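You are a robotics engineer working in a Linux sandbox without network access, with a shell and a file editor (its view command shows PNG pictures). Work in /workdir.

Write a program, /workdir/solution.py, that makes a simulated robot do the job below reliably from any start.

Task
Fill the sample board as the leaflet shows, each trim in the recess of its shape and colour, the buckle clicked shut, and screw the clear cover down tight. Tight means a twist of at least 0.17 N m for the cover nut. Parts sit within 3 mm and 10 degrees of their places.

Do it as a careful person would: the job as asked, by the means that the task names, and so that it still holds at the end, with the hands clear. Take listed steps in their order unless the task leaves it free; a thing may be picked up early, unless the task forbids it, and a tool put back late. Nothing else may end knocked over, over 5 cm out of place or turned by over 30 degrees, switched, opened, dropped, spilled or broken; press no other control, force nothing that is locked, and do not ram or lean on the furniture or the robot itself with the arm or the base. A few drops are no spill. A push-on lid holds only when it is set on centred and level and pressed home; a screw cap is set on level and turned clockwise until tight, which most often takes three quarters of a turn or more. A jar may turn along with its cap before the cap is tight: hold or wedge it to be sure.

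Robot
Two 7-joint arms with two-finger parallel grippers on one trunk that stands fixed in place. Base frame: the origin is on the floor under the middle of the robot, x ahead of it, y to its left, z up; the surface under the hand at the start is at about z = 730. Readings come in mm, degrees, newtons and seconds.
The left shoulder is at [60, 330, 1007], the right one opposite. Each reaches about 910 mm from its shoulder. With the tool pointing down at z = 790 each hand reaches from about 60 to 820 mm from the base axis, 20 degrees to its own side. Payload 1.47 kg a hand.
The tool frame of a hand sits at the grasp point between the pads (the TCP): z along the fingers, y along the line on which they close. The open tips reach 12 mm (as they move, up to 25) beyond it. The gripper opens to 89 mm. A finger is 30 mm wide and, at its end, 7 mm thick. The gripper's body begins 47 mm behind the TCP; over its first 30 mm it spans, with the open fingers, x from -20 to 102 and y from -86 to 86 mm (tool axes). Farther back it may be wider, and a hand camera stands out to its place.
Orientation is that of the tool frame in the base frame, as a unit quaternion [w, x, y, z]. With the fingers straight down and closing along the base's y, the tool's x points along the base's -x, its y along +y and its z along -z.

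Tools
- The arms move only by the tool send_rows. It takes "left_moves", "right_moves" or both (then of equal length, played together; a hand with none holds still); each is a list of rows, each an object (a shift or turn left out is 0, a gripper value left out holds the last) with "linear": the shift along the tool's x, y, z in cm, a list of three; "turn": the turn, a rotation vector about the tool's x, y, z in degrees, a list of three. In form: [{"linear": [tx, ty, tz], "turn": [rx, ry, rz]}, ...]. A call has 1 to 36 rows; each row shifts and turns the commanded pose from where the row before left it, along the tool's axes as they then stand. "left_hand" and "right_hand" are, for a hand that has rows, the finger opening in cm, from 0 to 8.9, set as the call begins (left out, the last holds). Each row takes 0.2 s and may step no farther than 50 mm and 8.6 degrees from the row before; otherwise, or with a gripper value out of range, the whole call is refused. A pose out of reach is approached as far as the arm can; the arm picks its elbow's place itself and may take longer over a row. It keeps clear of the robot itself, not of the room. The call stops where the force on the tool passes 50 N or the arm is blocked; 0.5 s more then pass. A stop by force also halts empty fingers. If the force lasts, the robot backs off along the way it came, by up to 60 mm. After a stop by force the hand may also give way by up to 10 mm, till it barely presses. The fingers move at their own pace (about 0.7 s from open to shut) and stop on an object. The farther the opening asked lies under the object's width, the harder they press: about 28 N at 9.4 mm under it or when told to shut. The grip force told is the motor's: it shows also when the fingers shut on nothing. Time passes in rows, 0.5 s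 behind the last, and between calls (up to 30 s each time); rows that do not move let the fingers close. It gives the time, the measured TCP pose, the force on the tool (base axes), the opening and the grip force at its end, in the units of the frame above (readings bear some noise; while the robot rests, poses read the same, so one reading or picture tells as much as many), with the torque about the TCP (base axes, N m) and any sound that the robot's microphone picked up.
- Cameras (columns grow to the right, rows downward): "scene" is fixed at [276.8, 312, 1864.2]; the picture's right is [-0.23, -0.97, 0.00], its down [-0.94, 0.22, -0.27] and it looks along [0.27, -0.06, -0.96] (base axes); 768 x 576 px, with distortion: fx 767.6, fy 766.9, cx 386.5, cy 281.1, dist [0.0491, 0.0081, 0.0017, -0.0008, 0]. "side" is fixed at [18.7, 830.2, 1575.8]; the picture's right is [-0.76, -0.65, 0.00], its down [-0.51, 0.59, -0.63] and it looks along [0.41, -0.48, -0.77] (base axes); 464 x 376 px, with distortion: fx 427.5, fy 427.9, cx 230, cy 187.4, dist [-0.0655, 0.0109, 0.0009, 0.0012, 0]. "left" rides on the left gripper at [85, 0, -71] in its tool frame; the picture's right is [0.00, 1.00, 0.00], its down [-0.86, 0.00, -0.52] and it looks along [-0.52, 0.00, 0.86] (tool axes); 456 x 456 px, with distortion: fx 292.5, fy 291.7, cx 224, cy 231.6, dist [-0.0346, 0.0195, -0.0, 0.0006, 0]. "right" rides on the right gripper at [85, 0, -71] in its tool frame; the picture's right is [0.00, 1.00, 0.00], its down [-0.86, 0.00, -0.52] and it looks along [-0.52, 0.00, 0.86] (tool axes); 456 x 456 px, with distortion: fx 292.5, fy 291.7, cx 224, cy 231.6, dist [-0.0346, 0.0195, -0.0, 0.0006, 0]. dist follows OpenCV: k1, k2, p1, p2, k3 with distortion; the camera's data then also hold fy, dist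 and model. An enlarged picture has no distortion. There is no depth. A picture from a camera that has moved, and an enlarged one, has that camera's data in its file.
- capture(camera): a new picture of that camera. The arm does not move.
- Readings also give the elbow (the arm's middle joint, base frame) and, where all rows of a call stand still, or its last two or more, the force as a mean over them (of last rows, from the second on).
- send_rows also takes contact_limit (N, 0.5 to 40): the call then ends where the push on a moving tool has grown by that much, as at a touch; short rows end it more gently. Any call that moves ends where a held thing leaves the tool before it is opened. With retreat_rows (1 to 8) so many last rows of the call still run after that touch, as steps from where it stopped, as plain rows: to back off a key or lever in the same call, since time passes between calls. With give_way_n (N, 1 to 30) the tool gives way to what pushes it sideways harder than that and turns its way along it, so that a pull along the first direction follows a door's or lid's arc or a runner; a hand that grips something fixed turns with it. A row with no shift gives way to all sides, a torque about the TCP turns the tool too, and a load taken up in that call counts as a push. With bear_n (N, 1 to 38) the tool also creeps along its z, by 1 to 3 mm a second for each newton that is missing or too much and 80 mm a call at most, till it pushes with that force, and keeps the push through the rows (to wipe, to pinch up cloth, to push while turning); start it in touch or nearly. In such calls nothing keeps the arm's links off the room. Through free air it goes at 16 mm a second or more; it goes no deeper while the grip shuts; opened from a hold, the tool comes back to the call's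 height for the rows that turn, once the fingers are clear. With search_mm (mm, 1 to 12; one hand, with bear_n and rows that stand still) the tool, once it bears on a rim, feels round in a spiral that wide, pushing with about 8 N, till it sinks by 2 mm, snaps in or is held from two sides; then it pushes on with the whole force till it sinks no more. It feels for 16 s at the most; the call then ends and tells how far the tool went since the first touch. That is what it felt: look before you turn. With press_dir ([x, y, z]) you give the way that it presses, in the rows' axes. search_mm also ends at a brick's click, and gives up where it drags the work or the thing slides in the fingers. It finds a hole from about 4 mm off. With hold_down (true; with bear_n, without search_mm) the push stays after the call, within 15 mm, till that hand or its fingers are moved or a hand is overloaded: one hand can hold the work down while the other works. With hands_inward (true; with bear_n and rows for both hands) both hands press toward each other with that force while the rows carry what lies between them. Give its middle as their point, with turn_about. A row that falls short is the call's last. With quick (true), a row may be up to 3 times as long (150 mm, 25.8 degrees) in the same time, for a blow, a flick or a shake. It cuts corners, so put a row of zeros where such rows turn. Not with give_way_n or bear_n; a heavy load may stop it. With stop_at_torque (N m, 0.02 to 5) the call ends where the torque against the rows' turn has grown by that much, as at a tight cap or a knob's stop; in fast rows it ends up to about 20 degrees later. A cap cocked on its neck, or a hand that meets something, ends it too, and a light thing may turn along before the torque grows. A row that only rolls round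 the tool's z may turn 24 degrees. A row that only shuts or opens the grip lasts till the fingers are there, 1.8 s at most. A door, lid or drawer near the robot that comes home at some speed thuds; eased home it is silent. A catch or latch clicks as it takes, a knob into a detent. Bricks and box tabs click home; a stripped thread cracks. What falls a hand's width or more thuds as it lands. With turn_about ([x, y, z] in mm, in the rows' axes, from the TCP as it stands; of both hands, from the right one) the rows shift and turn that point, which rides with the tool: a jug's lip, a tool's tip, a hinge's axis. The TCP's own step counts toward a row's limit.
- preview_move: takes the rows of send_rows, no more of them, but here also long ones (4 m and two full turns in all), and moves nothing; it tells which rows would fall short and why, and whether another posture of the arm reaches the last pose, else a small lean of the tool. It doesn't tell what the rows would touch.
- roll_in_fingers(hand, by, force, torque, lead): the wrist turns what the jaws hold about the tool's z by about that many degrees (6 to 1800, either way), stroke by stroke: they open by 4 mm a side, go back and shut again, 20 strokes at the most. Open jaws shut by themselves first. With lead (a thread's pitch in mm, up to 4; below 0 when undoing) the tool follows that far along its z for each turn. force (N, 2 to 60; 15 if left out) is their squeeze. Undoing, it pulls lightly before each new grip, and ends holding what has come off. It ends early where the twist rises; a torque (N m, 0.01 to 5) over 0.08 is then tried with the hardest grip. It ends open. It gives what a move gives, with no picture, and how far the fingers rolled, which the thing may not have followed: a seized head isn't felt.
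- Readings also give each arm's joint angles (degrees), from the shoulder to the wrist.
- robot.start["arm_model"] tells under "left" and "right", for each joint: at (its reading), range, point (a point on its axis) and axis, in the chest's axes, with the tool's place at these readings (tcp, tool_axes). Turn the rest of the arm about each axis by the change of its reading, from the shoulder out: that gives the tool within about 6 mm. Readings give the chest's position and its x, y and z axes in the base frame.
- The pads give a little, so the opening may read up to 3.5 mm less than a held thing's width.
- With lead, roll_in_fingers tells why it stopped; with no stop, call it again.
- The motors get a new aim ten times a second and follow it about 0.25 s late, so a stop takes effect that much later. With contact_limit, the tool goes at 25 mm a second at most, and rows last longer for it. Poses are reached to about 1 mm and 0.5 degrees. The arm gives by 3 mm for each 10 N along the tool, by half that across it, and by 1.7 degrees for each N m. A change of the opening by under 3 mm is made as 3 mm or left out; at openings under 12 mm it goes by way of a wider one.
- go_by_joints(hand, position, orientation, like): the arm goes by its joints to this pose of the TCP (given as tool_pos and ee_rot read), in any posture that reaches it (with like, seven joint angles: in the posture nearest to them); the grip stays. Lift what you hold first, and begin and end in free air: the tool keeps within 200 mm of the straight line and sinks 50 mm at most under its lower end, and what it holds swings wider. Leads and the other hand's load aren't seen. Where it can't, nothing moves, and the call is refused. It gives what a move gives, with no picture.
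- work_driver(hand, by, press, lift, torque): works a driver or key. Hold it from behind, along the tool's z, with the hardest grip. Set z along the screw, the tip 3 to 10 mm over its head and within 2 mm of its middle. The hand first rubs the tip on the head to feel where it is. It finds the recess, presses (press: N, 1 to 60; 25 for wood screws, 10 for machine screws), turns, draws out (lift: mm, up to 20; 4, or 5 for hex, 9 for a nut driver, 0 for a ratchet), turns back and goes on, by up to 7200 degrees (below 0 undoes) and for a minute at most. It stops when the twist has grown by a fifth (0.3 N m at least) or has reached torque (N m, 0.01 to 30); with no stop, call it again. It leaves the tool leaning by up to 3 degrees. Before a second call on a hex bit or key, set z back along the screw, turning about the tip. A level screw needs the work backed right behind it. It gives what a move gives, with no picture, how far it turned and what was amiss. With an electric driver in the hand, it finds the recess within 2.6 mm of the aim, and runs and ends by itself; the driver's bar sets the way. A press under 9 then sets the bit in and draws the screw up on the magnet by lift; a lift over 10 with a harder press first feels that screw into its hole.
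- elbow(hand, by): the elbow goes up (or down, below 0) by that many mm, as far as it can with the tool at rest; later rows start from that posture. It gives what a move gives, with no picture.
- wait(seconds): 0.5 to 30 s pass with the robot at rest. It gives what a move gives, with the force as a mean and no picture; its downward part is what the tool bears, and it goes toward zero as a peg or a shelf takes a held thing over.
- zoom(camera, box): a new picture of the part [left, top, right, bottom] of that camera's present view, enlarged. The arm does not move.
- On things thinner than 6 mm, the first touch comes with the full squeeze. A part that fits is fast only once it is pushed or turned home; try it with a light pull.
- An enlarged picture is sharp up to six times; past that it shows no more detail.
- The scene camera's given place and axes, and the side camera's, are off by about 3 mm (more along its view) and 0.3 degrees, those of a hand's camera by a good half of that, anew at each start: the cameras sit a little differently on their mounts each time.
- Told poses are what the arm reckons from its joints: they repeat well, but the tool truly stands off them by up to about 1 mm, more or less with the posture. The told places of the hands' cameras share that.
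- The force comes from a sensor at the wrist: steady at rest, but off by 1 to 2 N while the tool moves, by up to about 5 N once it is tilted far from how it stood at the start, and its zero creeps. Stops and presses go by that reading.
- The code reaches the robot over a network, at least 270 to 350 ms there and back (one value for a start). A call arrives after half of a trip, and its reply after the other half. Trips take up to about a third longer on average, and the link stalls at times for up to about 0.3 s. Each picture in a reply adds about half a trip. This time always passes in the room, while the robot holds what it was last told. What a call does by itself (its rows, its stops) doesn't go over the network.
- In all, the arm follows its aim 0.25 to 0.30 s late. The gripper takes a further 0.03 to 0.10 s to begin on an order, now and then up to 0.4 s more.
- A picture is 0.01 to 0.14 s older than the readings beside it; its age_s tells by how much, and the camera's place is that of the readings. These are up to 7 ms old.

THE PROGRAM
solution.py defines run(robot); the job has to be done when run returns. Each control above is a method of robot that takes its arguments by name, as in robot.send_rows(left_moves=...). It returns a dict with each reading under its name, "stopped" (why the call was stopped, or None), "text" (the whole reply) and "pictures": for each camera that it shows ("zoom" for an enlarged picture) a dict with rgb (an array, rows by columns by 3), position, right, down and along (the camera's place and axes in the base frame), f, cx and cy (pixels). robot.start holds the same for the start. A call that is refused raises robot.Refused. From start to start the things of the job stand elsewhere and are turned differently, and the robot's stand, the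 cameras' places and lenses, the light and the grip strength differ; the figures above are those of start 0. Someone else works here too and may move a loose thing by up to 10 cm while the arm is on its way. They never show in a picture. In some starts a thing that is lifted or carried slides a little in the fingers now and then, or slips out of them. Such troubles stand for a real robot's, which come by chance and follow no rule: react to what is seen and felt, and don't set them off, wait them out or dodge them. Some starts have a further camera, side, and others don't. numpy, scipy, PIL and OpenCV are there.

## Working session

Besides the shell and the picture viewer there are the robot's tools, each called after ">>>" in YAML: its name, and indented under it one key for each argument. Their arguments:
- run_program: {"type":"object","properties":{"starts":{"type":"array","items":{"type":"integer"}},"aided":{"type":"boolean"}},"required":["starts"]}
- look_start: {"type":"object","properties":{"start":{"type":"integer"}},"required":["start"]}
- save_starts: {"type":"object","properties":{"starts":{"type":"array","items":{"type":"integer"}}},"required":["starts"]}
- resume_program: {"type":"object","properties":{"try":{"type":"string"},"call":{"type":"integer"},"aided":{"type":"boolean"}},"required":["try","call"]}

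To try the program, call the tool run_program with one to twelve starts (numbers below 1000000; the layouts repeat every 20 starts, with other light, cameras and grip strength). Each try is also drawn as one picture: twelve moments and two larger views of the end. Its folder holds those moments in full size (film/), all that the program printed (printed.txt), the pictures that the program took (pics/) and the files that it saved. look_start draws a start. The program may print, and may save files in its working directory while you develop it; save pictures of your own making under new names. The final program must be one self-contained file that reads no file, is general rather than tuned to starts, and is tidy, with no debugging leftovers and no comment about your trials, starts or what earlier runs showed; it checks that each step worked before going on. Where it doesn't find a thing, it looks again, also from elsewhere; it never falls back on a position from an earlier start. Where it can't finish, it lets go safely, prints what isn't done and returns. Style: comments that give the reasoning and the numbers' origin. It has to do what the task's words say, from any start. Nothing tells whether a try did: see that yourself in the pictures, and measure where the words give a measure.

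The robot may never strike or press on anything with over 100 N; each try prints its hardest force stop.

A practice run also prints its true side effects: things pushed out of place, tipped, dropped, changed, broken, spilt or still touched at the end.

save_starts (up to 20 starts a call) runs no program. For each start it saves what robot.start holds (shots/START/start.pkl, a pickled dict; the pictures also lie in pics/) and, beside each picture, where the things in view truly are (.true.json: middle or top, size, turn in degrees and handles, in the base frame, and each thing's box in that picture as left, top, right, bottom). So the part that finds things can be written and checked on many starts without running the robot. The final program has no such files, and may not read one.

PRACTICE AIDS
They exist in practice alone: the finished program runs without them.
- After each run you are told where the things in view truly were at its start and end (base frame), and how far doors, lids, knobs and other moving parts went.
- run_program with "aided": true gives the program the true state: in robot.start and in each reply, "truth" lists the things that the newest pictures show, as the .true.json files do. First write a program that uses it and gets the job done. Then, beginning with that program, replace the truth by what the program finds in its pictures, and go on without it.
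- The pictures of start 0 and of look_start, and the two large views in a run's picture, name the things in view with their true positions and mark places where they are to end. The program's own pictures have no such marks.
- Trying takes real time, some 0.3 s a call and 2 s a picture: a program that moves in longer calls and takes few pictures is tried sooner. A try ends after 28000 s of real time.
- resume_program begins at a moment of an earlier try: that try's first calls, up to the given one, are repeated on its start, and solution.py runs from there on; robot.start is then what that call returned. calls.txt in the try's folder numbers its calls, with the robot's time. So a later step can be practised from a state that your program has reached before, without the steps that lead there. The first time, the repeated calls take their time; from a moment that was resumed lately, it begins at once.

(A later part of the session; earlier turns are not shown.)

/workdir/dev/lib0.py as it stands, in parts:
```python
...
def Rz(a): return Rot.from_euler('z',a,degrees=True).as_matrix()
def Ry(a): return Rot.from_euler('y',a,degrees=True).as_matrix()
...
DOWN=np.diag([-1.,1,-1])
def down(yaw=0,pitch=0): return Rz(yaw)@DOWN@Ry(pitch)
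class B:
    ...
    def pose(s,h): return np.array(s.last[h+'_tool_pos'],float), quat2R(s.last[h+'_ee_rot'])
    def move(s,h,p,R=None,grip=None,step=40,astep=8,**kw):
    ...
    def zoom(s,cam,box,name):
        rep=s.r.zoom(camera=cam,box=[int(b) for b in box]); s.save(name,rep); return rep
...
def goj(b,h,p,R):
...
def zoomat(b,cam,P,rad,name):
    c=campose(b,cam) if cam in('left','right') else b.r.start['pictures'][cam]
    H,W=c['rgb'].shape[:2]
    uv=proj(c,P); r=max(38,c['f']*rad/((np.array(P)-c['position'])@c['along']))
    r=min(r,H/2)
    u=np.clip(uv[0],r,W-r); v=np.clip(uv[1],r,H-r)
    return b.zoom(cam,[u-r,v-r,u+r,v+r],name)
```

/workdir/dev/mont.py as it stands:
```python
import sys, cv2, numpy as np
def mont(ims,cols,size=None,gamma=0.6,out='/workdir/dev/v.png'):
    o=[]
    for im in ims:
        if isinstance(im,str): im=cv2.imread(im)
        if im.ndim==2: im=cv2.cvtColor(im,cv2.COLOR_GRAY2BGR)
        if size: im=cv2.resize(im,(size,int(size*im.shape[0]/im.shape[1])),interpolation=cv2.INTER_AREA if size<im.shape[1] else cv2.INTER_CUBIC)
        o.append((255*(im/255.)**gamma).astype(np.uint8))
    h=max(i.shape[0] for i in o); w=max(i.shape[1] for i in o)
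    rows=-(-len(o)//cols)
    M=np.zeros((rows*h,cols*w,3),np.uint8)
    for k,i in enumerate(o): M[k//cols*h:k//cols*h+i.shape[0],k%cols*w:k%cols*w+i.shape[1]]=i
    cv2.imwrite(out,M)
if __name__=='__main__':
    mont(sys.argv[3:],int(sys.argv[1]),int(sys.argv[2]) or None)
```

View /workdir/dev/v1.png

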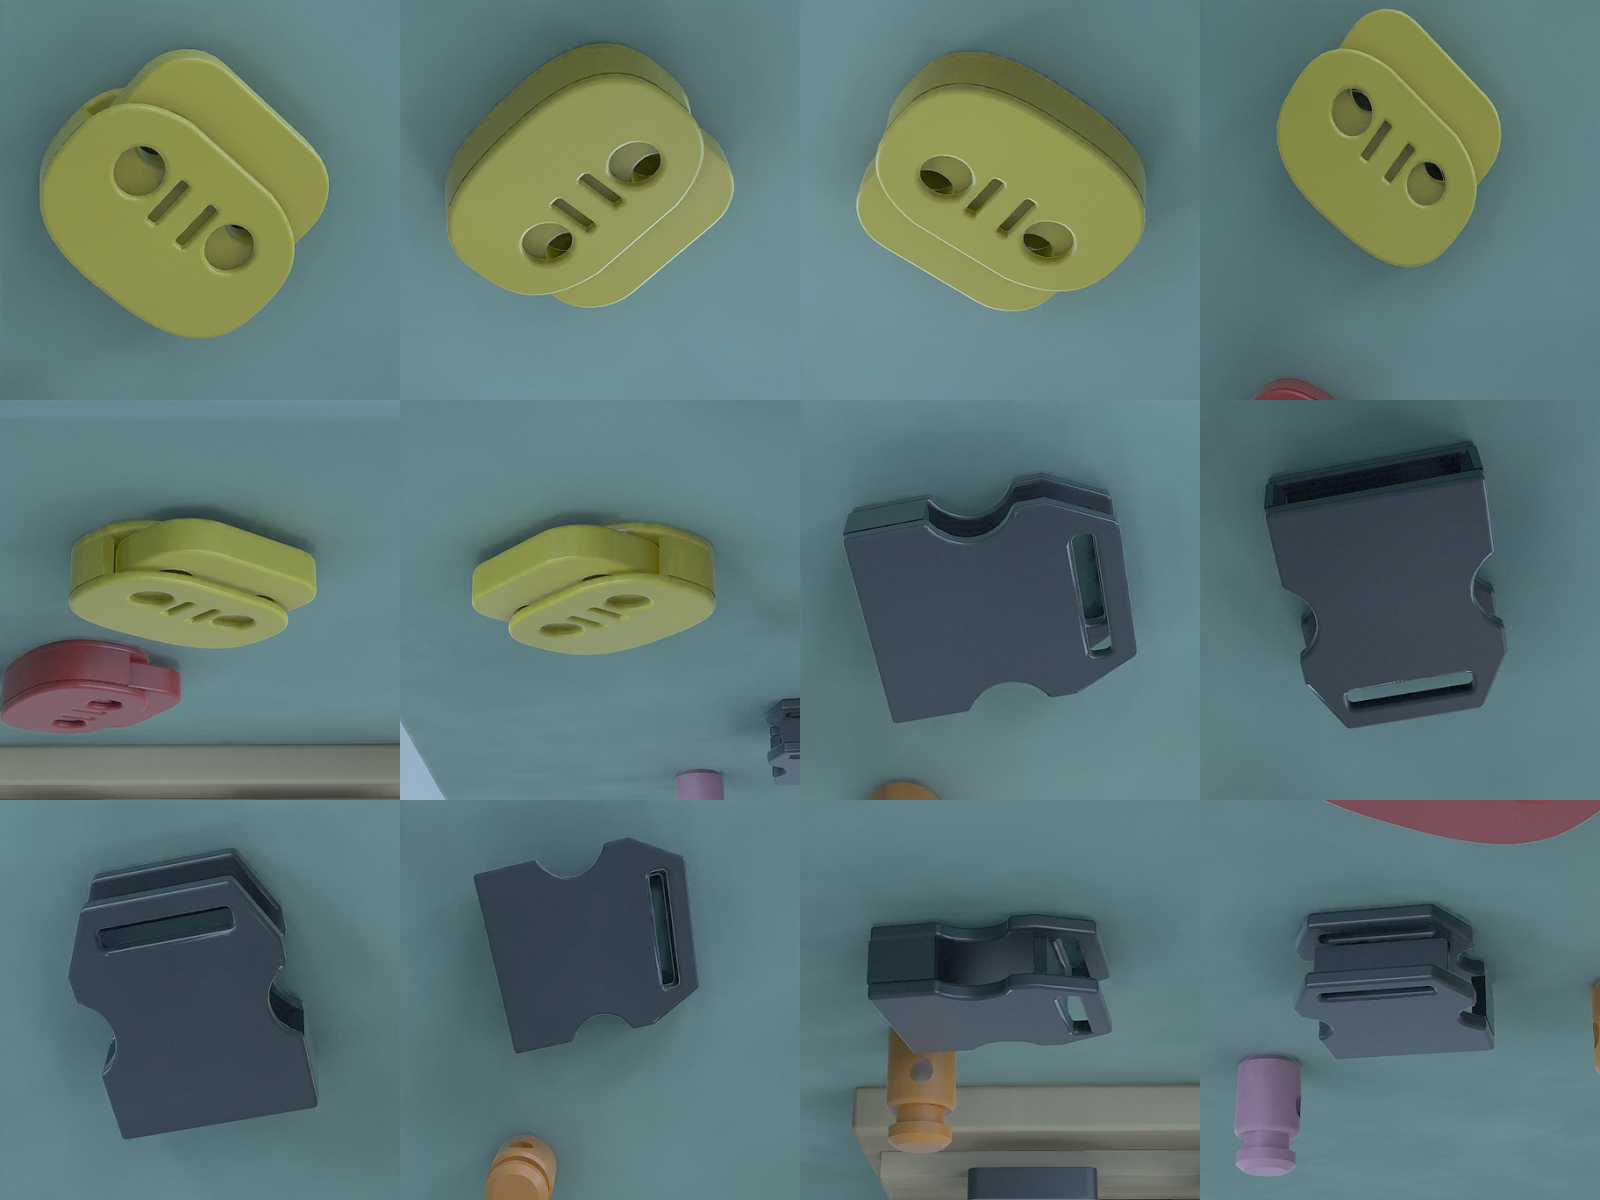

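View /workdir/dev/v.png

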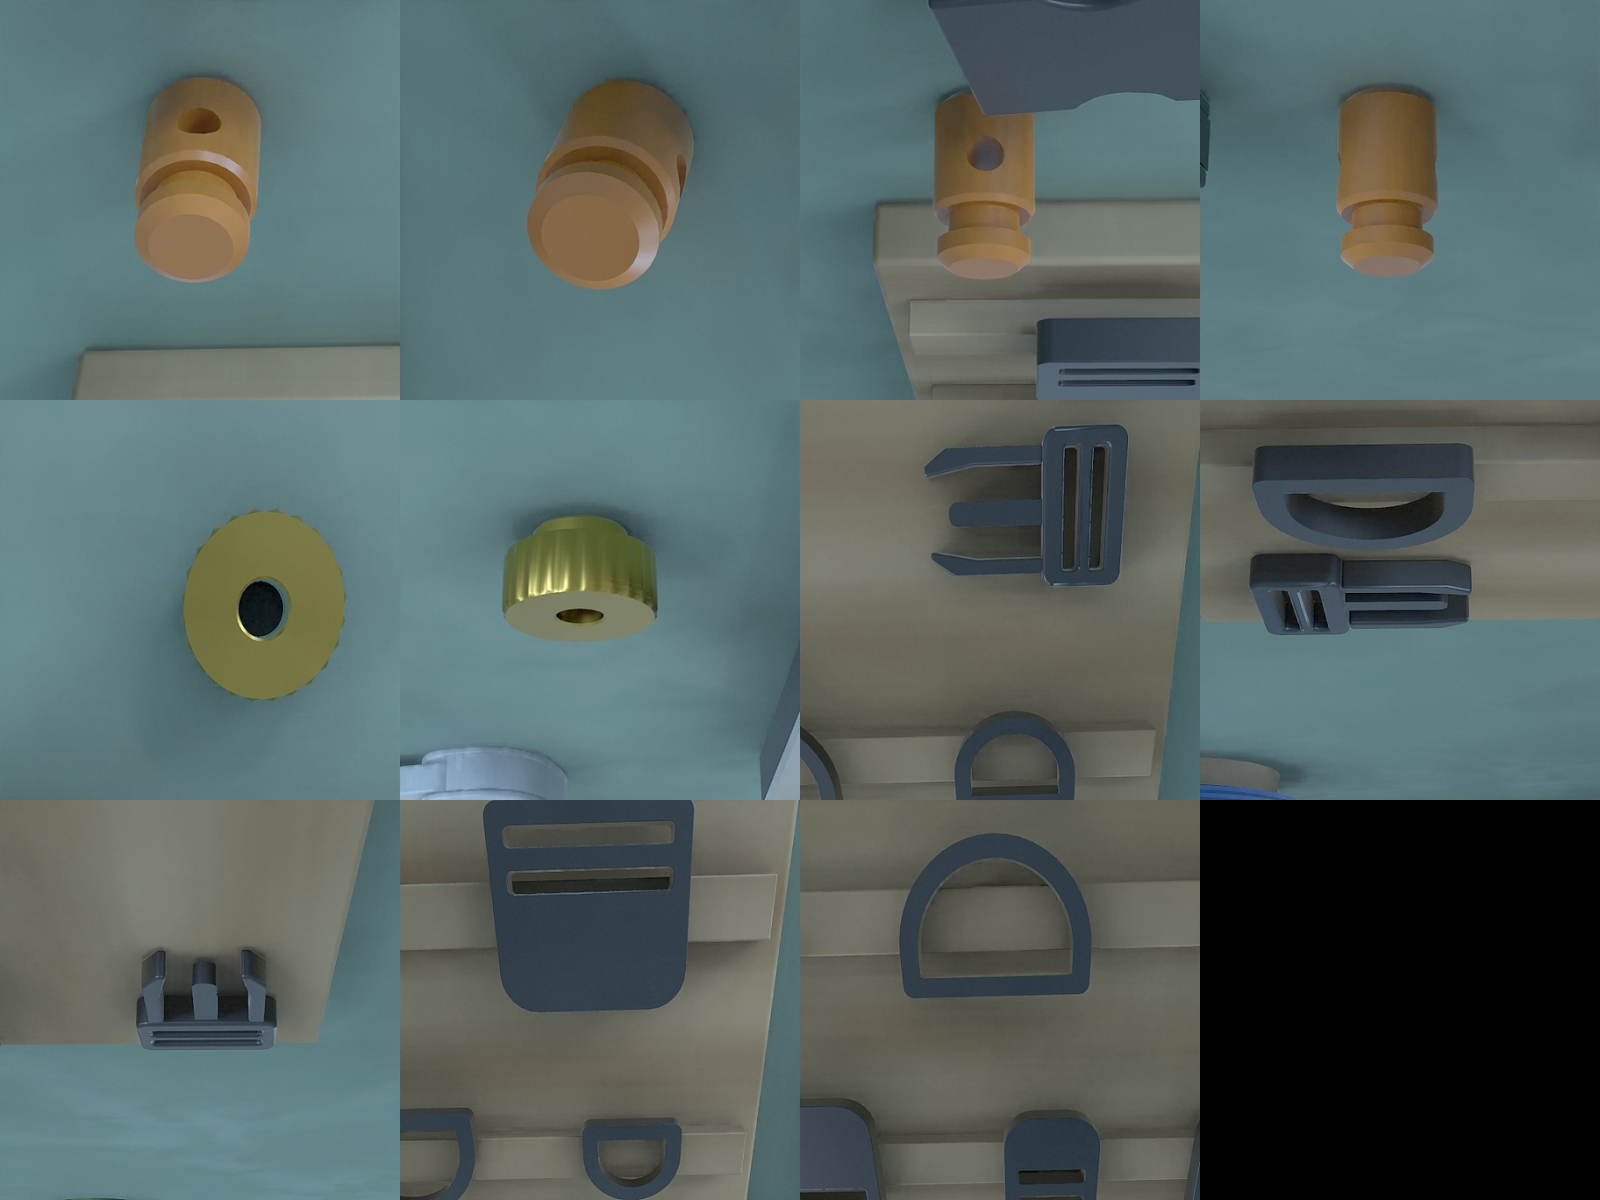

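```bash
cd /workdir; cat dev/lib0.py > solution.py; cat >> solution.py <<'E'
def run(robot):
    b=B(robot)
    goj(b,'right',[300,-450,1000],down(-60))
    h='left'
    C=np.array([524,268,742])
    for k,(yaw,off,z) in enumerate(((0,40,900),(90,50,920),(180,40,900),(-90,50,920),(0,20,830),(180,20,830))):
        R=down(yaw)
        if goj(b,h,np.array([524,268,z])+Rz(yaw)@[off,0,0],R):
            b.zoom(h,[0,0,456,456],f'bd{k}_f')
            for i in range(3):
                for j in range(2):
                    b.zoom(h,[i*148,j*148,i*148+160,j*148+160],f'bd{k}_{i}{j}')
    for n,P,r,yaws in (('stud',[432,401,770],35,(0,90)),('post',[432,135,765],35,(0,)),('knob',[539,604,745],25,(0,90)),('hole',[410,505,732],25,(0,)),('rec',[470,228,742],40,(0,90))):
      for yaw in yaws:
        R=down(yaw,-35)
        if goj(b,h,np.array(P)+Rz(yaw)@[-70,0,0]+[0,0,825-P[2]],R):
            zoomat(b,h,P,r*1.2,f'{n}side{yaw}')
        R=down(yaw)
        if goj(b,h,np.array(P)+Rz(yaw)@[10,0,0]+[0,0,830-P[2]],R):
            zoomat(b,h,P,r*1.2,f'{n}top{yaw}')
    for k,(yaw,off,z) in enumerate(((90,50,920),(-90,50,920))):
        R=down(yaw)
        if goj(b,h,np.array([539,604,z])+Rz(yaw)@[off,0,0],R):
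            b.zoom(h,[0,0,456,456],f'cv{k}_f')
            for i,s in enumerate((1,-1)):
                zoomat(b,h,np.array([539,604,733])+Rz(3)@[s*136,s*95,0],25,f'cv{k}_h{i}')
                zoomat(b,h,np.array([539,604,733])+Rz(3)@[s*136,-s*95,0],25,f'cv{k}_c{i}')
            zoomat(b,h,np.array([539,604,745]),25,f'cv{k}_k')
    # touch the table
    goj(b,h,[340,400,790],down(90))
    for g in (89,70,55,45,35,25,15,0):
        b.move(h,[340,400,762],down(90),grip=g)
        b.last=robot.wait(seconds=1)
        b.zoom(h,[0,0,456,456],f'fing{g}')
        b.move(h,[340,400,735],down(90),step=1,contact_limit=3)
        r=robot.wait(seconds=.5); print('TOUCH',g,r['left_finger_gap'],r['left_tool_pos'],r['left_wrist_force'])
        b.last=r
    b.move(h,[340,400,800],down(90),grip=45)
    goj(b,h,[450,150,1000],down(0))
    Rr=Rz(90)@DOWN@Ry(-59)
    goj(b,'right',[450,-150,1020],Rr)
    for yaw in (0,90):
        goj(b,h,[450,150,1000],down(yaw))
        for g in (0,20,45,89):
            b.move(h,[450,150,1000],down(yaw),grip=g); b.last=robot.wait(seconds=1)
            zoomat(b,'right',[450,150,1050],120,f'grip{yaw}_{g}')
E
```

```text
(no output)
```

>>> run_program:
  starts: [0]
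  aided: true

```text
start 0: the program ran to its end; ended at 249 s after 163 calls; force stops 0; side effects: none; picture: runs/004_start0/film.png
truly, at the start (base frame, mm): sample rope lock middle [346.0, 138.0, 736.0], turned -75.0 degrees; sample rope lock middle [406.0, 9.0, 736.0], turned 149.0 degrees; sample rope lock middle [334.0, 34.0, 736.0], turned -130.0 degrees; sample rope lock middle [524.0, -184.0, 736.0], turned 56.0 degrees; sample rope lock middle [738.0, 49.0, 736.0], turned 119.0 degrees; narrow ladder buckle middle [508.0, -7.0, 753.0], turned -88.0 degrees; medium ladder buckle middle [510.0, -67.0, 753.0], turned -88.0 degrees; wide ladder buckle middle [506.0, 68.0, 753.0], turned -88.0 degrees; narrow strap ring middle [571.0, 79.0, 752.0], turned -88.0 degrees; medium strap ring middle [575.0, -66.0, 752.0], turned -88.0 degrees; wide strap ring middle [573.0, 9.0, 752.0], turned -88.0 degrees; barrel toggle middle [443.0, -93.0, 743.0], turned -92.0 degrees; barrel toggle middle [312.0, 226.0, 743.0], turned 136.0 degrees; barrel toggle middle [367.0, -145.0, 743.0], turned 98.0 degrees; buckle socket middle [396.0, -77.0, 737.0], turned 11.0 degrees; board cover middle [539.0, 604.0, 743.0], turned 3.0 degrees
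truly, at the end (base frame, mm): sample rope lock middle [346.0, 138.0, 736.0], turned -75.0 degrees; sample rope lock middle [406.0, 9.0, 736.0], turned 149.0 degrees; sample rope lock middle [334.0, 34.0, 736.0], turned -130.0 degrees; sample rope lock middle [524.0, -184.0, 736.0], turned 56.0 degrees; sample rope lock middle [738.0, 49.0, 736.0], turned 119.0 degrees; narrow ladder buckle middle [508.0, -7.0, 753.0], turned -88.0 degrees; medium ladder buckle middle [510.0, -67.0, 753.0], turned -88.0 degrees; wide ladder buckle middle [506.0, 68.0, 753.0], turned -88.0 degrees; narrow strap ring middle [571.0, 79.0, 752.0], turned -88.0 degrees; medium strap ring middle [575.0, -66.0, 752.0], turned -88.0 degrees; wide strap ring middle [573.0, 9.0, 752.0], turned -88.0 degrees; barrel toggle middle [443.0, -93.0, 743.0], turned -92.0 degrees; barrel toggle middle [312.0, 226.0, 743.0], turned 136.0 degrees; barrel toggle middle [367.0, -145.0, 743.0], turned 98.0 degrees; buckle socket middle [396.0, -77.0, 737.0], turned 11.0 degrees; board cover middle [539.0, 604.0, 743.0], turned 3.0 degrees
.7, 0.2, 20.1, -104.2] F [0.1, -0.1, 0.0] gap 0.0 []
move left [340. 400. 735.] err [ 0.3 -0.1 18.8] [-0.08  0.08 -0.  ] stopped in row 10 (left hand): the force on the tool changed by as much as was asked; the commanded pose now lies on the row's line, as far along as the tool got 203.1 [-13.9, -3.6, -0.2, 165.6, 0.2, 18.1, -104.2] F [-0.2, -0.1, 0.4] gap 0.0 []
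TOUCH 0 0.0 [340.4, 399.9, 753.9] [0.0, 0.0, 0.1]
move left [340. 400. 800.] err [-1.   0.3 -0.4] [ 0.08  0.08 -0.  ] None 205.8 [-13.7, -15.5, -0.5, 165.3, -0.1, 30.2, -104.1] F [0.0, 0.1, -0.1] gap 45.2 []
goj left [ 450  150 1000] err [ 0.2 -0.8  0.4] [ 0.   -0.34  0.11] None 207.9 [  25.   -9.   -0.  121.   -0.   68. -155.] [22.7, -8.9, 2.1, 121.0, 0.2, 67.6, -155.5] 8964.4
goj right [ 450 -150 1020] err [-0.5 -0.3 -0.1] [-0.01  0.14 -0.18] None 213.0 [  4. -11.  -6. 134.  62.  74.  60.] [1.9, -11.1, -3.6, 134.5, 61.8, 74.3, 59.9] 8966.6
goj left [ 450  150 1000] err [ 0.2 -0.2  0. ] [ 0.11 -0.23 -0.11] None 214.0 [  25.   -9.   -0.  121.   -0.   68. -155.] [22.6, -8.9, 2.0, 121.2, 0.3, 67.5, -155.4] 8967.1
move left [ 450.  150. 1000.] err [-0.1 -0.1  0.1] [ 0.    0.34 -0.11] None 215.7 [22.6, -8.6, 2.0, 120.8, 0.4, 68.1, -155.4] F [-0.4, -0.1, 0.1] gap 0.0 []
move left [ 450.  150. 1000.] err [-0.3  0.   0.1] [ 0.11 -0.23  0.34] None 219.8 [22.7, -9.0, 2.0, 121.3, 0.3, 67.5, -155.9] F [-0.1, 0.0, 0.0] gap 19.9 []
move left [ 450.  150. 1000.] err [-0.1 -0.1  0. ] [ 0.    0.34 -0.11] None 223.4 [22.6, -8.6, 2.0, 120.8, 0.4, 68.1, -155.4] F [0.0, -0.1, 0.2] gap 44.8 []
move left [ 450.  150. 1000.] err [0.  0.7 0. ] [ 0.    0.   -0.11] None 227.4 [22.6, -8.8, 1.9, 121.0, 0.3, 67.8, -155.5] F [-0.1, 0.1, 0.3] gap 88.7 []
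goj left [ 450  150 1000] err [-0.2  0.1 -0.1] [-0.08 -0.08 -0.16] None 232.7 [ 25.  -9.  -0. 121.  -0.  68. -65.] [22.8, -8.7, 1.9, 121.0, 0.3, 67.8, -65.5] 8976.9
move left [ 450.  150. 1000.] err [-0.2  0.  -0.2] [-0.08 -0.08 -0.  ] None 234.3 [22.8, -8.7, 1.8, 121.0, 0.3, 67.8, -65.5] F [-0.2, -0.1, 0.6] gap 0.0 []
move left [ 450.  150. 1000.] err [-0.2  0.1 -0.1] [-0.08 -0.08 -0.  ] None 238.4 [22.8, -8.7, 1.8, 121.0, 0.3, 67.8, -65.5] F [-0.2, 0.1, 0.4] gap 19.9 []
move left [ 450.  150. 1000.] err [ 0.8 -0.1  0. ] [ 0.41  0.08 -0.  ] None 242.5 [22.8, -9.0, 1.9, 121.3, 0.2, 67.2, -65.5] F [0.1, 0.2, 0.2] gap 44.8 []
move left [ 450.  150. 1000.] err [-0.4  0.2  0. ] [-0.32 -0.16 -0.  ] None 246.6 [22.8, -8.7, 1.8, 120.8, 0.4, 68.1, -65.6] F [0.2, -0.2, 0.3] gap 88.7 []
```

```bash
cd /workdir/runs/004_start0; grep -E "TOUCH|refus|move" printed.txt | cut -c1-260 | head -30; python3 ../../dev/mont.py 4 400 studside*.png studtop90.png postside0.png knobside0.png holetop0.png recside*.png grip0_45.png grip90_0.png grip90_45.png grip90_89.png
```

```text
refused [362. 401. 825.] it found no way there; nothing moved
refused [400. 228. 825.] it found no way there; nothing moved
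move left [340. 400. 762.] err [-0.7  0.  -0.1] [-0.41 -0.41 -0.  ] None 136.0 [-14.4, -5.9, 0.5, 165.7, -1.2, 20.4, -102.9] F [0.0, -0.2, 0.0] gap 88.7 []
move left [340. 400. 735.] err [ 0.  -0.1  7.1] [-0.   -0.32 -0.16] stopped in row 22 (left hand): the force on the tool changed by as much as was asked; the commanded pose now lies on the row's line, as far along as the tool got 143.7 [-14.4, -0.4, 0.4, 165.7
TOUCH 89 88.7 [340.0, 399.9, 742.2] [-0.1, 0.0, 0.0]
move left [340. 400. 762.] err [-0.1  0.  -0.1] [-0.08  0.08 -0.16] None 146.8 [-14.3, -5.8, 0.3, 165.7, 0.4, 20.3, -104.2] F [-0.2, 0.0, -0.3] gap 69.9 []
move left [340. 400. 735.] err [-0.2 -0.1 13.4] [-0.08  0.08 -0.16] stopped in row 15 (left hand): the force on the tool changed by as much as was asked; the commanded pose now lies on the row's line, as far along as the tool got 153.2 [-14.2, -2.1, 0.2, 165.6
TOUCH 70 69.9 [339.9, 399.9, 748.4] [0.1, 0.1, 0.4]
move left [340. 400. 762.] err [ 0.2 -0.2 -0.6] [0.24 0.24 0.32] None 156.2 [-14.1, -5.8, 0.1, 165.9, 0.8, 19.8, -105.1] F [-0.1, -0.1, 0.1] gap 54.7 []
move left [340. 400. 735.] err [ 0.3  0.  16.6] [0.08 0.24 0.32] stopped in row 12 (left hand): the force on the tool changed by as much as was asked; the commanded pose now lies on the row's line, as far along as the tool got 162.2 [-14.0, -3.1, 0.0, 165.8, 0
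TOUCH 55 54.7 [340.3, 400.0, 751.6] [-0.1, 0.1, 0.4]
move left [340. 400. 762.] err [-1.   0.6  0. ] [-0.24 -0.41 -0.49] None 165.2 [-14.5, -5.9, 0.4, 165.8, -1.1, 20.3, -102.5] F [-0.3, -0.2, 0.1] gap 44.8 []
move left [340. 400. 735.] err [ 0.1  0.3 18.1] [ 0.    0.16 -0.  ] stopped in row 11 (left hand): the force on the tool changed by as much as was asked; the commanded pose now lies on the row's line, as far along as the tool got 170.8 [-14.2, -3.4, 0.1, 165.7
TOUCH 45 44.8 [340.1, 400.4, 753.1] [-0.1, 0.1, 0.4]
move left [340. 400. 762.] err [-0.2  0.2 -0.4] [ 0.    0.16 -0.  ] None 173.8 [-14.2, -5.8, 0.1, 165.8, 0.2, 20.0, -104.3] F [0.0, 0.0, 0.2] gap 34.8 []
move left [340. 400. 735.] err [ 0.4  0.3 19.3] [ 0.08 -0.41 -0.  ] stopped in row 10 (left hand): the force on the tool changed by as much as was asked; the commanded pose now lies on the row's line, as far along as the tool got 179.0 [-14.4, -3.8, 0.3, 165.9
TOUCH 35 34.8 [340.4, 400.2, 754.3] [0.6, 0.6, 1.8]
move left [340. 400. 762.] err [-0.7 -0.6 -0.2] [-0.08  0.08 -0.  ] None 182.0 [-14.0, -6.0, 0.0, 165.9, 0.2, 20.2, -104.1] F [-0.2, 0.1, 0.0] gap 24.9 []
move left [340. 400. 735.] err [-0.5 -0.9 19.7] [-0.08  0.08 -0.  ] stopped in row 9 (left hand): the force on the tool changed by as much as was asked; the commanded pose now lies on the row's line, as far along as the tool got 187.2 [-13.9, -4.0, 0.0, 165.9,
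TOUCH 25 24.9 [339.6, 399.1, 754.8] [-0.3, -0.1, 0.0]
move left [340. 400. 762.] err [-0.6  0.5 -0.2] [-0.08  0.08 -0.  ] None 189.7 [-14.0, -5.9, -0.2, 165.8, 0.2, 20.1, -104.3] F [-0.2, -0.1, 0.1] gap 14.8 []
move left [340. 400. 735.] err [-0.6  0.3 20. ] [-0.08  0.08 -0.  ] stopped in row 9 (left hand): the force on the tool changed by as much as was asked; the commanded pose now lies on the row's line, as far along as the tool got 194.8 [-14.0, -4.0, -0.2, 165.8
TOUCH 15 14.8 [339.4, 400.4, 755.1] [0.0, -0.2, 0.4]
move left [340. 400. 762.] err [ 0.4  0.  -0.6] [-0.08  0.08 -0.  ] None 197.8 [-13.9, -5.6, -0.2, 165.7, 0.2, 20.1, -104.2] F [0.1, -0.1, 0.0] gap 0.0 []
move left [340. 400. 735.] err [ 0.3 -0.1 18.8] [-0.08  0.08 -0.  ] stopped in row 10 (left hand): the force on the tool changed by as much as was asked; the commanded pose now lies on the row's line, as far along as the tool got 203.1 [-13.9, -3.6, -0.2, 165.
TOUCH 0 0.0 [340.4, 399.9, 753.9] [0.0, 0.0, 0.1]
move left [340. 400. 800.] err [-1.   0.3 -0.4] [ 0.08  0.08 -0.  ] None 205.8 [-13.7, -15.5, -0.5, 165.3, -0.1, 30.2, -104.1] F [0.0, 0.1, -0.1] gap 45.2 []
move left [ 450.  150. 1000.] err [-0.1 -0.1  0.1] [ 0.    0.34 -0.11] None 215.7 [22.6, -8.6, 2.0, 120.8, 0.4, 68.1, -155.4] F [-0.4, -0.1, 0.1] gap 0.0 []
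move left [ 450.  150. 1000.] err [-0.3  0.   0.1] [ 0.11 -0.23  0.34] None 219.8 [22.7, -9.0, 2.0, 121.3, 0.3, 67.5, -155.9] F [-0.1, 0.0, 0.0] gap 19.9 []
move left [ 450.  150. 1000.] err [-0.1 -0.1  0. ] [ 0.    0.34 -0.11] None 223.4 [22.6, -8.6, 2.0, 120.8, 0.4, 68.1, -155.4] F [0.0, -0.1, 0.2] gap 44.8 []
```

View /workdir/dev/v.png

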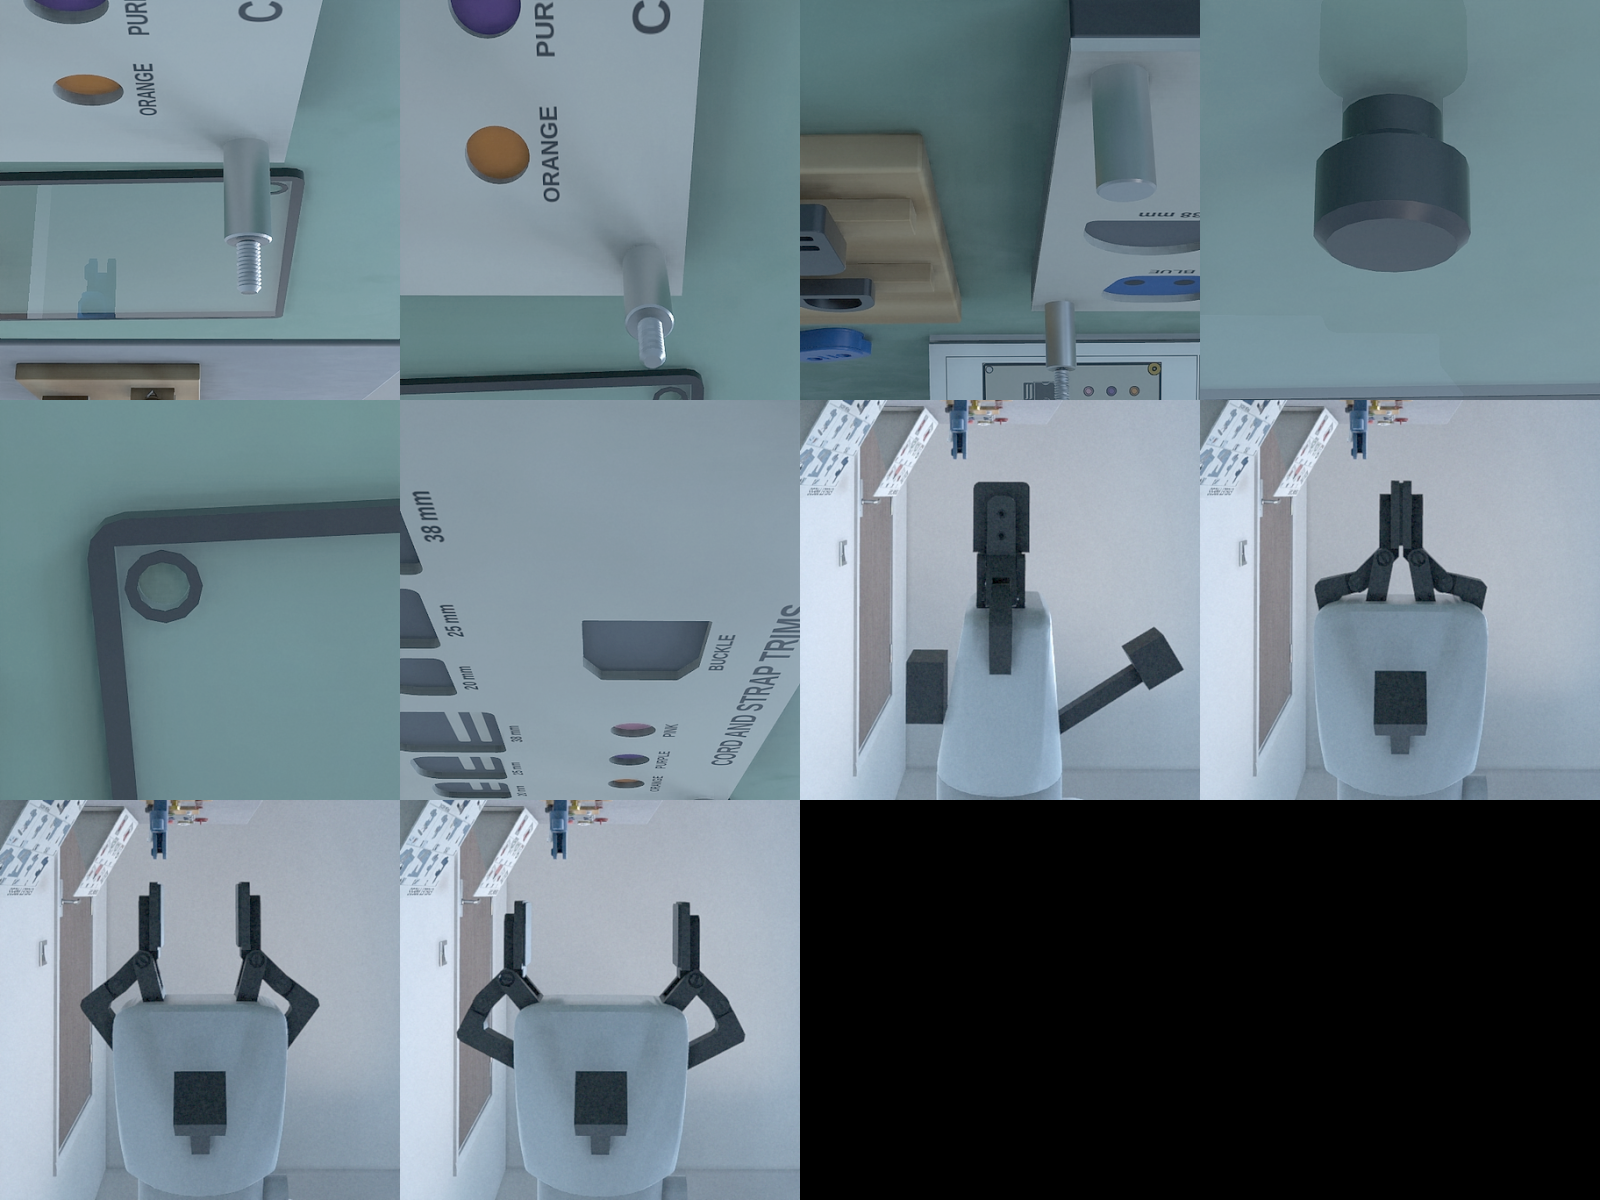

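```bash
cd /workdir; cat dev/lib0.py > solution.py; cat >> solution.py <<'E'
def run(robot):
    b=B(robot); h='left'
    out=open('log.txt','w')
    P=np.array([520.,250,820]); R=down(90)
    goj(b,h,P,R)
    c=P.copy()
    def rep(tag):
        p,R1=b.pose(h)
        print(tag,np.round(c-P,2),'meas',np.round(p-P,1),'err',np.round(p-c,1),np.round(np.degrees(Rot.from_matrix(R1@R.T).as_rotvec()),2),b.last['clock'],file=out)
    def step(d,n=1,pad=0,**kw):
        nonlocal c
        d=np.array(d,float); c=c+d
        b.last=robot.send_rows(left_moves=[{'linear':list(map(float,R.T@d/10/n))}]*n+[{'linear':[0,0,0]}]*pad,**kw)
        rep(f'step {d} {n} {pad} {kw}')
    rep('goj')
    for i in range(2):
        b.last=robot.wait(seconds=1); rep('wait')
    for i in range(3): step([0,0,0])
    for i in range(8): step([.2,0,0])
    for i in range(8): step([-.2,0,0])
    for i in range(6): step([0,.3,0])
    for i in range(6): step([0,-.3,0])
    for i in range(3):
        step([0,0,30],2); b.last=robot.wait(seconds=1); rep('wait')
        step([0,0,-30],2); b.last=robot.wait(seconds=1); rep('wait')
    for i in range(3):
        step([0,0,6],2)
        step([0,0,-6],6,contact_limit=5)
    for i in range(6): step([0,0,-1])
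    print(' '*3000)
E
```

```text
(no output)
```

>>> run_program:
  starts: [0]
  aided: true

```text
start 0: the program ran to its end; ended at 80 s after 58 calls; force stops 0; side effects: none; picture: runs/005_start0/film.png
truly, at the start (base frame, mm): sample rope lock middle [346.0, 138.0, 736.0], turned -75.0 degrees; sample rope lock middle [406.0, 9.0, 736.0], turned 149.0 degrees; sample rope lock middle [334.0, 34.0, 736.0], turned -130.0 degrees; sample rope lock middle [524.0, -184.0, 736.0], turned 56.0 degrees; sample rope lock middle [738.0, 49.0, 736.0], turned 119.0 degrees; narrow ladder buckle middle [508.0, -7.0, 753.0], turned -88.0 degrees; medium ladder buckle middle [510.0, -67.0, 753.0], turned -88.0 degrees; wide ladder buckle middle [506.0, 68.0, 753.0], turned -88.0 degrees; narrow strap ring middle [571.0, 79.0, 752.0], turned -88.0 degrees; medium strap ring middle [575.0, -66.0, 752.0], turned -88.0 degrees; wide strap ring middle [573.0, 9.0, 752.0], turned -88.0 degrees; barrel toggle middle [443.0, -93.0, 743.0], turned -92.0 degrees; barrel toggle middle [312.0, 226.0, 743.0], turned 136.0 degrees; barrel toggle middle [367.0, -145.0, 743.0], turned 98.0 degrees; buckle socket middle [396.0, -77.0, 737.0], turned 11.0 degrees; board cover middle [539.0, 604.0, 743.0], turned 3.0 degrees
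truly, at the end (base frame, mm): sample rope lock middle [346.0, 138.0, 736.0], turned -75.0 degrees; sample rope lock middle [406.0, 9.0, 736.0], turned 149.0 degrees; sample rope lock middle [334.0, 34.0, 736.0], turned -130.0 degrees; sample rope lock middle [524.0, -184.0, 736.0], turned 56.0 degrees; sample rope lock middle [738.0, 49.0, 736.0], turned 119.0 degrees; narrow ladder buckle middle [508.0, -7.0, 753.0], turned -88.0 degrees; medium ladder buckle middle [510.0, -67.0, 753.0], turned -88.0 degrees; wide ladder buckle middle [506.0, 68.0, 753.0], turned -88.0 degrees; narrow strap ring middle [571.0, 79.0, 752.0], turned -88.0 degrees; medium strap ring middle [575.0, -66.0, 752.0], turned -88.0 degrees; wide strap ring middle [573.0, 9.0, 752.0], turned -88.0 degrees; barrel toggle middle [443.0, -93.0, 743.0], turned -92.0 degrees; barrel toggle middle [312.0, 226.0, 743.0], turned 136.0 degrees; barrel toggle middle [367.0, -145.0, 743.0], turned 98.0 degrees; buckle socket middle [396.0, -77.0, 737.0], turned 11.0 degrees; board cover middle [539.0, 604.0, 743.0], turned 3.0 degrees
```

```bash
cd /workdir/runs/005_start0; cat log.txt | tr -s ' '
```

```text
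goj [0. 0. 0.] meas [-0.1 0.2 -0.6] err [-0.1 0.2 -0.6] [-0.08 -0.08 0. ] 5.6
wait [0. 0. 0.] meas [ 0. 0.3 -0.3] err [ 0. 0.3 -0.3] [-0.08 -0.24 0. ] 7.5
wait [0. 0. 0.] meas [ 0. 0.3 -0.3] err [ 0. 0.3 -0.3] [-0.08 -0.24 0. ] 9.3
step [0. 0. 0.] 1 0 {} [0. 0. 0.] meas [ 0. 0.3 -0.3] err [ 0. 0.3 -0.3] [-0.08 -0.24 0. ] 10.5
step [0. 0. 0.] 1 0 {} [0. 0. 0.] meas [ 0. 0.3 -0.3] err [ 0. 0.3 -0.3] [-0.08 -0.24 0. ] 11.5
step [0. 0. 0.] 1 0 {} [0. 0. 0.] meas [ 0. 0.3 -0.3] err [ 0. 0.3 -0.3] [-0.08 -0.24 0. ] 12.7
step [0.2 0. 0. ] 1 0 {} [0.2 0. 0. ] meas [ 0. 0.3 -0.2] err [-0.2 0.3 -0.2] [-0.08 -0.24 0. ] 13.8
step [0.2 0. 0. ] 1 0 {} [0.4 0. 0. ] meas [ 0.7 0.1 -0.6] err [ 0.3 0.1 -0.6] [-0.08 -0.24 0. ] 14.8
step [0.2 0. 0. ] 1 0 {} [0.6 0. 0. ] meas [ 0.6 0.1 -0.6] err [-0. 0.1 -0.6] [-0.08 -0.24 0. ] 15.9
step [0.2 0. 0. ] 1 0 {} [0.8 0. 0. ] meas [ 0.6 0. -0.6] err [-0.2 0. -0.6] [-0.08 -0.24 0. ] 17.0
step [0.2 0. 0. ] 1 0 {} [1. 0. 0.] meas [ 0.6 0.1 -0.6] err [-0.4 0.1 -0.6] [-0.08 -0.24 0. ] 18.1
step [0.2 0. 0. ] 1 0 {} [1.2 0. 0. ] meas [ 0.6 0. -0.6] err [-0.6 0. -0.6] [-0.08 -0.24 0. ] 19.3
step [0.2 0. 0. ] 1 0 {} [1.4 0. 0. ] meas [ 0.6 0. -0.6] err [-0.8 0. -0.6] [-0.08 -0.24 0. ] 20.3
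step [0.2 0. 0. ] 1 0 {} [1.6 0. 0. ] meas [ 1.5 -0.3 -0.1] err [-0.1 -0.3 -0.1] [-0.08 -0.08 0. ] 21.4
step [-0.2 0. 0. ] 1 0 {} [1.4 0. 0. ] meas [ 1.5 -0.3 0. ] err [ 0.1 -0.3 0. ] [-0.08 -0.24 0. ] 22.6
step [-0.2 0. 0. ] 1 0 {} [1.2 0. 0. ] meas [ 1. -0.2 -0.2] err [-0.2 -0.2 -0.2] [-0.08 -0.24 0. ] 23.7
step [-0.2 0. 0. ] 1 0 {} [1. 0. 0.] meas [ 0.9 -0.2 -0.3] err [-0.1 -0.2 -0.3] [-0.08 -0.24 0. ] 24.8
step [-0.2 0. 0. ] 1 0 {} [0.8 0. 0. ] meas [ 0.9 -0.2 -0.2] err [ 0.1 -0.2 -0.2] [-0.08 -0.24 0. ] 25.9
step [-0.2 0. 0. ] 1 0 {} [0.6 0. 0. ] meas [ 0.9 -0.2 -0.2] err [ 0.3 -0.2 -0.2] [-0.08 -0.24 0. ] 26.9
step [-0.2 0. 0. ] 1 0 {} [0.4 0. 0. ] meas [ 0.9 -0.2 -0.3] err [ 0.5 -0.2 -0.3] [-0.08 -0.24 0. ] 28.1
step [-0.2 0. 0. ] 1 0 {} [0.2 0. 0. ] meas [ 0.9 -0.2 -0.3] err [ 0.7 -0.2 -0.3] [-0.08 -0.24 0. ] 29.2
step [-0.2 0. 0. ] 1 0 {} [0. 0. 0.] meas [-0.3 0.2 -0.5] err [-0.3 0.2 -0.5] [-0.08 -0.24 0. ] 30.3
step [0. 0.3 0. ] 1 0 {} [0. 0.3 0. ] meas [-0.3 0.2 -0.5] err [-0.3 -0.1 -0.5] [-0.08 -0.24 0. ] 31.4
step [0. 0.3 0. ] 1 0 {} [0. 0.6 0. ] meas [-0.3 0.2 -0.5] err [-0.3 -0.4 -0.5] [-0.08 -0.24 0. ] 32.5
step [0. 0.3 0. ] 1 0 {} [0. 0.9 0. ] meas [ 0.2 1.1 -0.4] err [ 0.2 0.2 -0.4] [-0.08 -0.24 0.08] 33.7
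step [0. 0.3 0. ] 1 0 {} [0. 1.2 0. ] meas [ 0.2 1. -0.4] err [ 0.2 -0.2 -0.4] [-0.08 -0.24 0. ] 34.8
step [0. 0.3 0. ] 1 0 {} [0. 1.5 0. ] meas [ 0.2 1. -0.4] err [ 0.2 -0.5 -0.4] [-0.08 -0.24 0. ] 35.9
step [0. 0.3 0. ] 1 0 {} [0. 1.8 0. ] meas [ 0.3 2.1 -0.2] err [ 0.3 0.3 -0.2] [-0.08 -0.24 0.08] 37.1
step [ 0. -0.3 0. ] 1 0 {} [0. 1.5 0. ] meas [ 0.2 1. -0.2] err [ 0.2 -0.5 -0.2] [-0.08 -0.24 0. ] 38.2
step [ 0. -0.3 0. ] 1 0 {} [0. 1.2 0. ] meas [ 0.2 1.1 -0.2] err [ 0.2 -0.1 -0.2] [-0.08 -0.24 0. ] 39.3
step [ 0. -0.3 0. ] 1 0 {} [0. 0.9 0. ] meas [ 0.2 1.1 -0.2] err [ 0.2 0.2 -0.2] [-0.08 -0.24 0. ] 40.5
step [ 0. -0.3 0. ] 1 0 {} [0. 0.6 0. ] meas [ 0.2 1.1 -0.2] err [ 0.2 0.5 -0.2] [-0.08 -0.24 0. ] 41.6
step [ 0. -0.3 0. ] 1 0 {} [0. 0.3 0. ] meas [-0.2 0. -0.2] err [-0.2 -0.3 -0.2] [-0.08 -0.24 0. ] 42.7
step [ 0. -0.3 0. ] 1 0 {} [0. 0. 0.] meas [-0.1 0.1 -0.2] err [-0.1 0.1 -0.2] [-0.08 -0.24 0. ] 43.8
step [ 0. 0. 30.] 2 0 {} [ 0. 0. 30.] meas [-0.3 0.3 29.8] err [-0.3 0.3 -0.2] [-0.08 -0.08 0. ] 45.1
wait [ 0. 0. 30.] meas [-0.2 0.3 30.2] err [-0.2 0.3 0.2] [-0.08 -0.08 0. ] 47.0
step [ 0. 0. -30.] 2 0 {} [0. 0. 0.] meas [0. 0.1 0. ] err [0. 0.1 0. ] [-0.08 -0.08 0. ] 48.3
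wait [0. 0. 0.] meas [-0.2 0.2 0.2] err [-0.2 0.2 0.2] [-0.08 -0.24 0. ] 50.2
step [ 0. 0. 30.] 2 0 {} [ 0. 0. 30.] meas [-0.3 0.2 30.2] err [-0.3 0.2 0.2] [-0.08 -0.24 0. ] 51.5
wait [ 0. 0. 30.] meas [-0.1 0.1 30.1] err [-0.1 0.1 0.1] [-0.08 -0.08 0. ] 53.4
step [ 0. 0. -30.] 2 0 {} [0. 0. 0.] meas [0.5 0. 0.2] err [0.5 0. 0.2] [-0.08 -0.08 0. ] 54.8
wait [0. 0. 0.] meas [0.3 0. 0.4] err [0.3 0. 0.4] [-0.08 -0.24 0. ] 56.7
step [ 0. 0. 30.] 2 0 {} [ 0. 0. 30.] meas [-0.8 0.3 30. ] err [-0.8 0.3 0. ] [-0.08 -0.24 0. ] 58.0
wait [ 0. 0. 30.] meas [-0.2 0.2 30.3] err [-0.2 0.2 0.3] [-0.08 -0.08 0. ] 59.8
step [ 0. 0. -30.] 2 0 {} [0. 0. 0.] meas [-0.1 0.3 -0.1] err [-0.1 0.3 -0.1] [-0.08 -0.08 0. ] 61.1
wait [0. 0. 0.] meas [-0.3 0.3 0. ] err [-0.3 0.3 0. ] [-0.08 -0.24 0. ] 63.0
step [0. 0. 6.] 2 0 {} [0. 0. 6.] meas [-0.4 0.4 6.1] err [-0.4 0.4 0.1] [-0.08 -0.24 0. ] 64.4
step [ 0. 0. -6.] 6 0 {'contact_limit': 5} [0. 0. 0.] meas [ 0.1 0.2 -0.2] err [ 0.1 0.2 -0.2] [-0.08 -0.08 0. ] 66.6
step [0. 0. 6.] 2 0 {} [0. 0. 6.] meas [0.1 0.3 5.6] err [ 0.1 0.3 -0.4] [-0.08 -0.24 0. ] 67.9
step [ 0. 0. -6.] 6 0 {'contact_limit': 5} [0. 0. 0.] meas [ 0.3 0.6 -0.1] err [ 0.3 0.6 -0.1] [-0.08 -0.08 0. ] 70.1
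step [0. 0. 6.] 2 0 {} [0. 0. 6.] meas [0.2 0.4 6. ] err [0.2 0.4 0. ] [-0.08 -0.08 0. ] 71.4
step [ 0. 0. -6.] 6 0 {'contact_limit': 5} [0. 0. 0.] meas [ 0.4 -0.4 -0.2] err [ 0.4 -0.4 -0.2] [-0.08 -0.08 0. ] 73.5
step [ 0. 0. -1.] 1 0 {} [ 0. 0. -1.] meas [ 0.4 -0.6 -1. ] err [ 0.4 -0.6 0. ] [-0.08 -0.08 0. ] 74.6
step [ 0. 0. -1.] 1 0 {} [ 0. 0. -2.] meas [ 0.3 -0.4 -2. ] err [ 0.3 -0.4 0. ] [-0.08 -0.08 0. ] 75.7
step [ 0. 0. -1.] 1 0 {} [ 0. 0. -3.] meas [ 0.4 -0.4 -3.4] err [ 0.4 -0.4 -0.4] [-0.08 -0.08 0. ] 76.8
step [ 0. 0. -1.] 1 0 {} [ 0. 0. -4.] meas [ 0.2 -0.2 -3.9] err [ 0.2 -0.2 0.1] [-0.08 -0.08 0. ] 77.9
step [ 0. 0. -1.] 1 0 {} [ 0. 0. -5.] meas [ 0.2 -0.5 -5.2] err [ 0.2 -0.5 -0.2] [-0.08 -0.08 0. ] 79.0
step [ 0. 0. -1.] 1 0 {} [ 0. 0. -6.] meas [ 0.4 -0.3 -6.1] err [ 0.4 -0.3 -0.1] [-0.08 -0.08 0. ] 80.0
```

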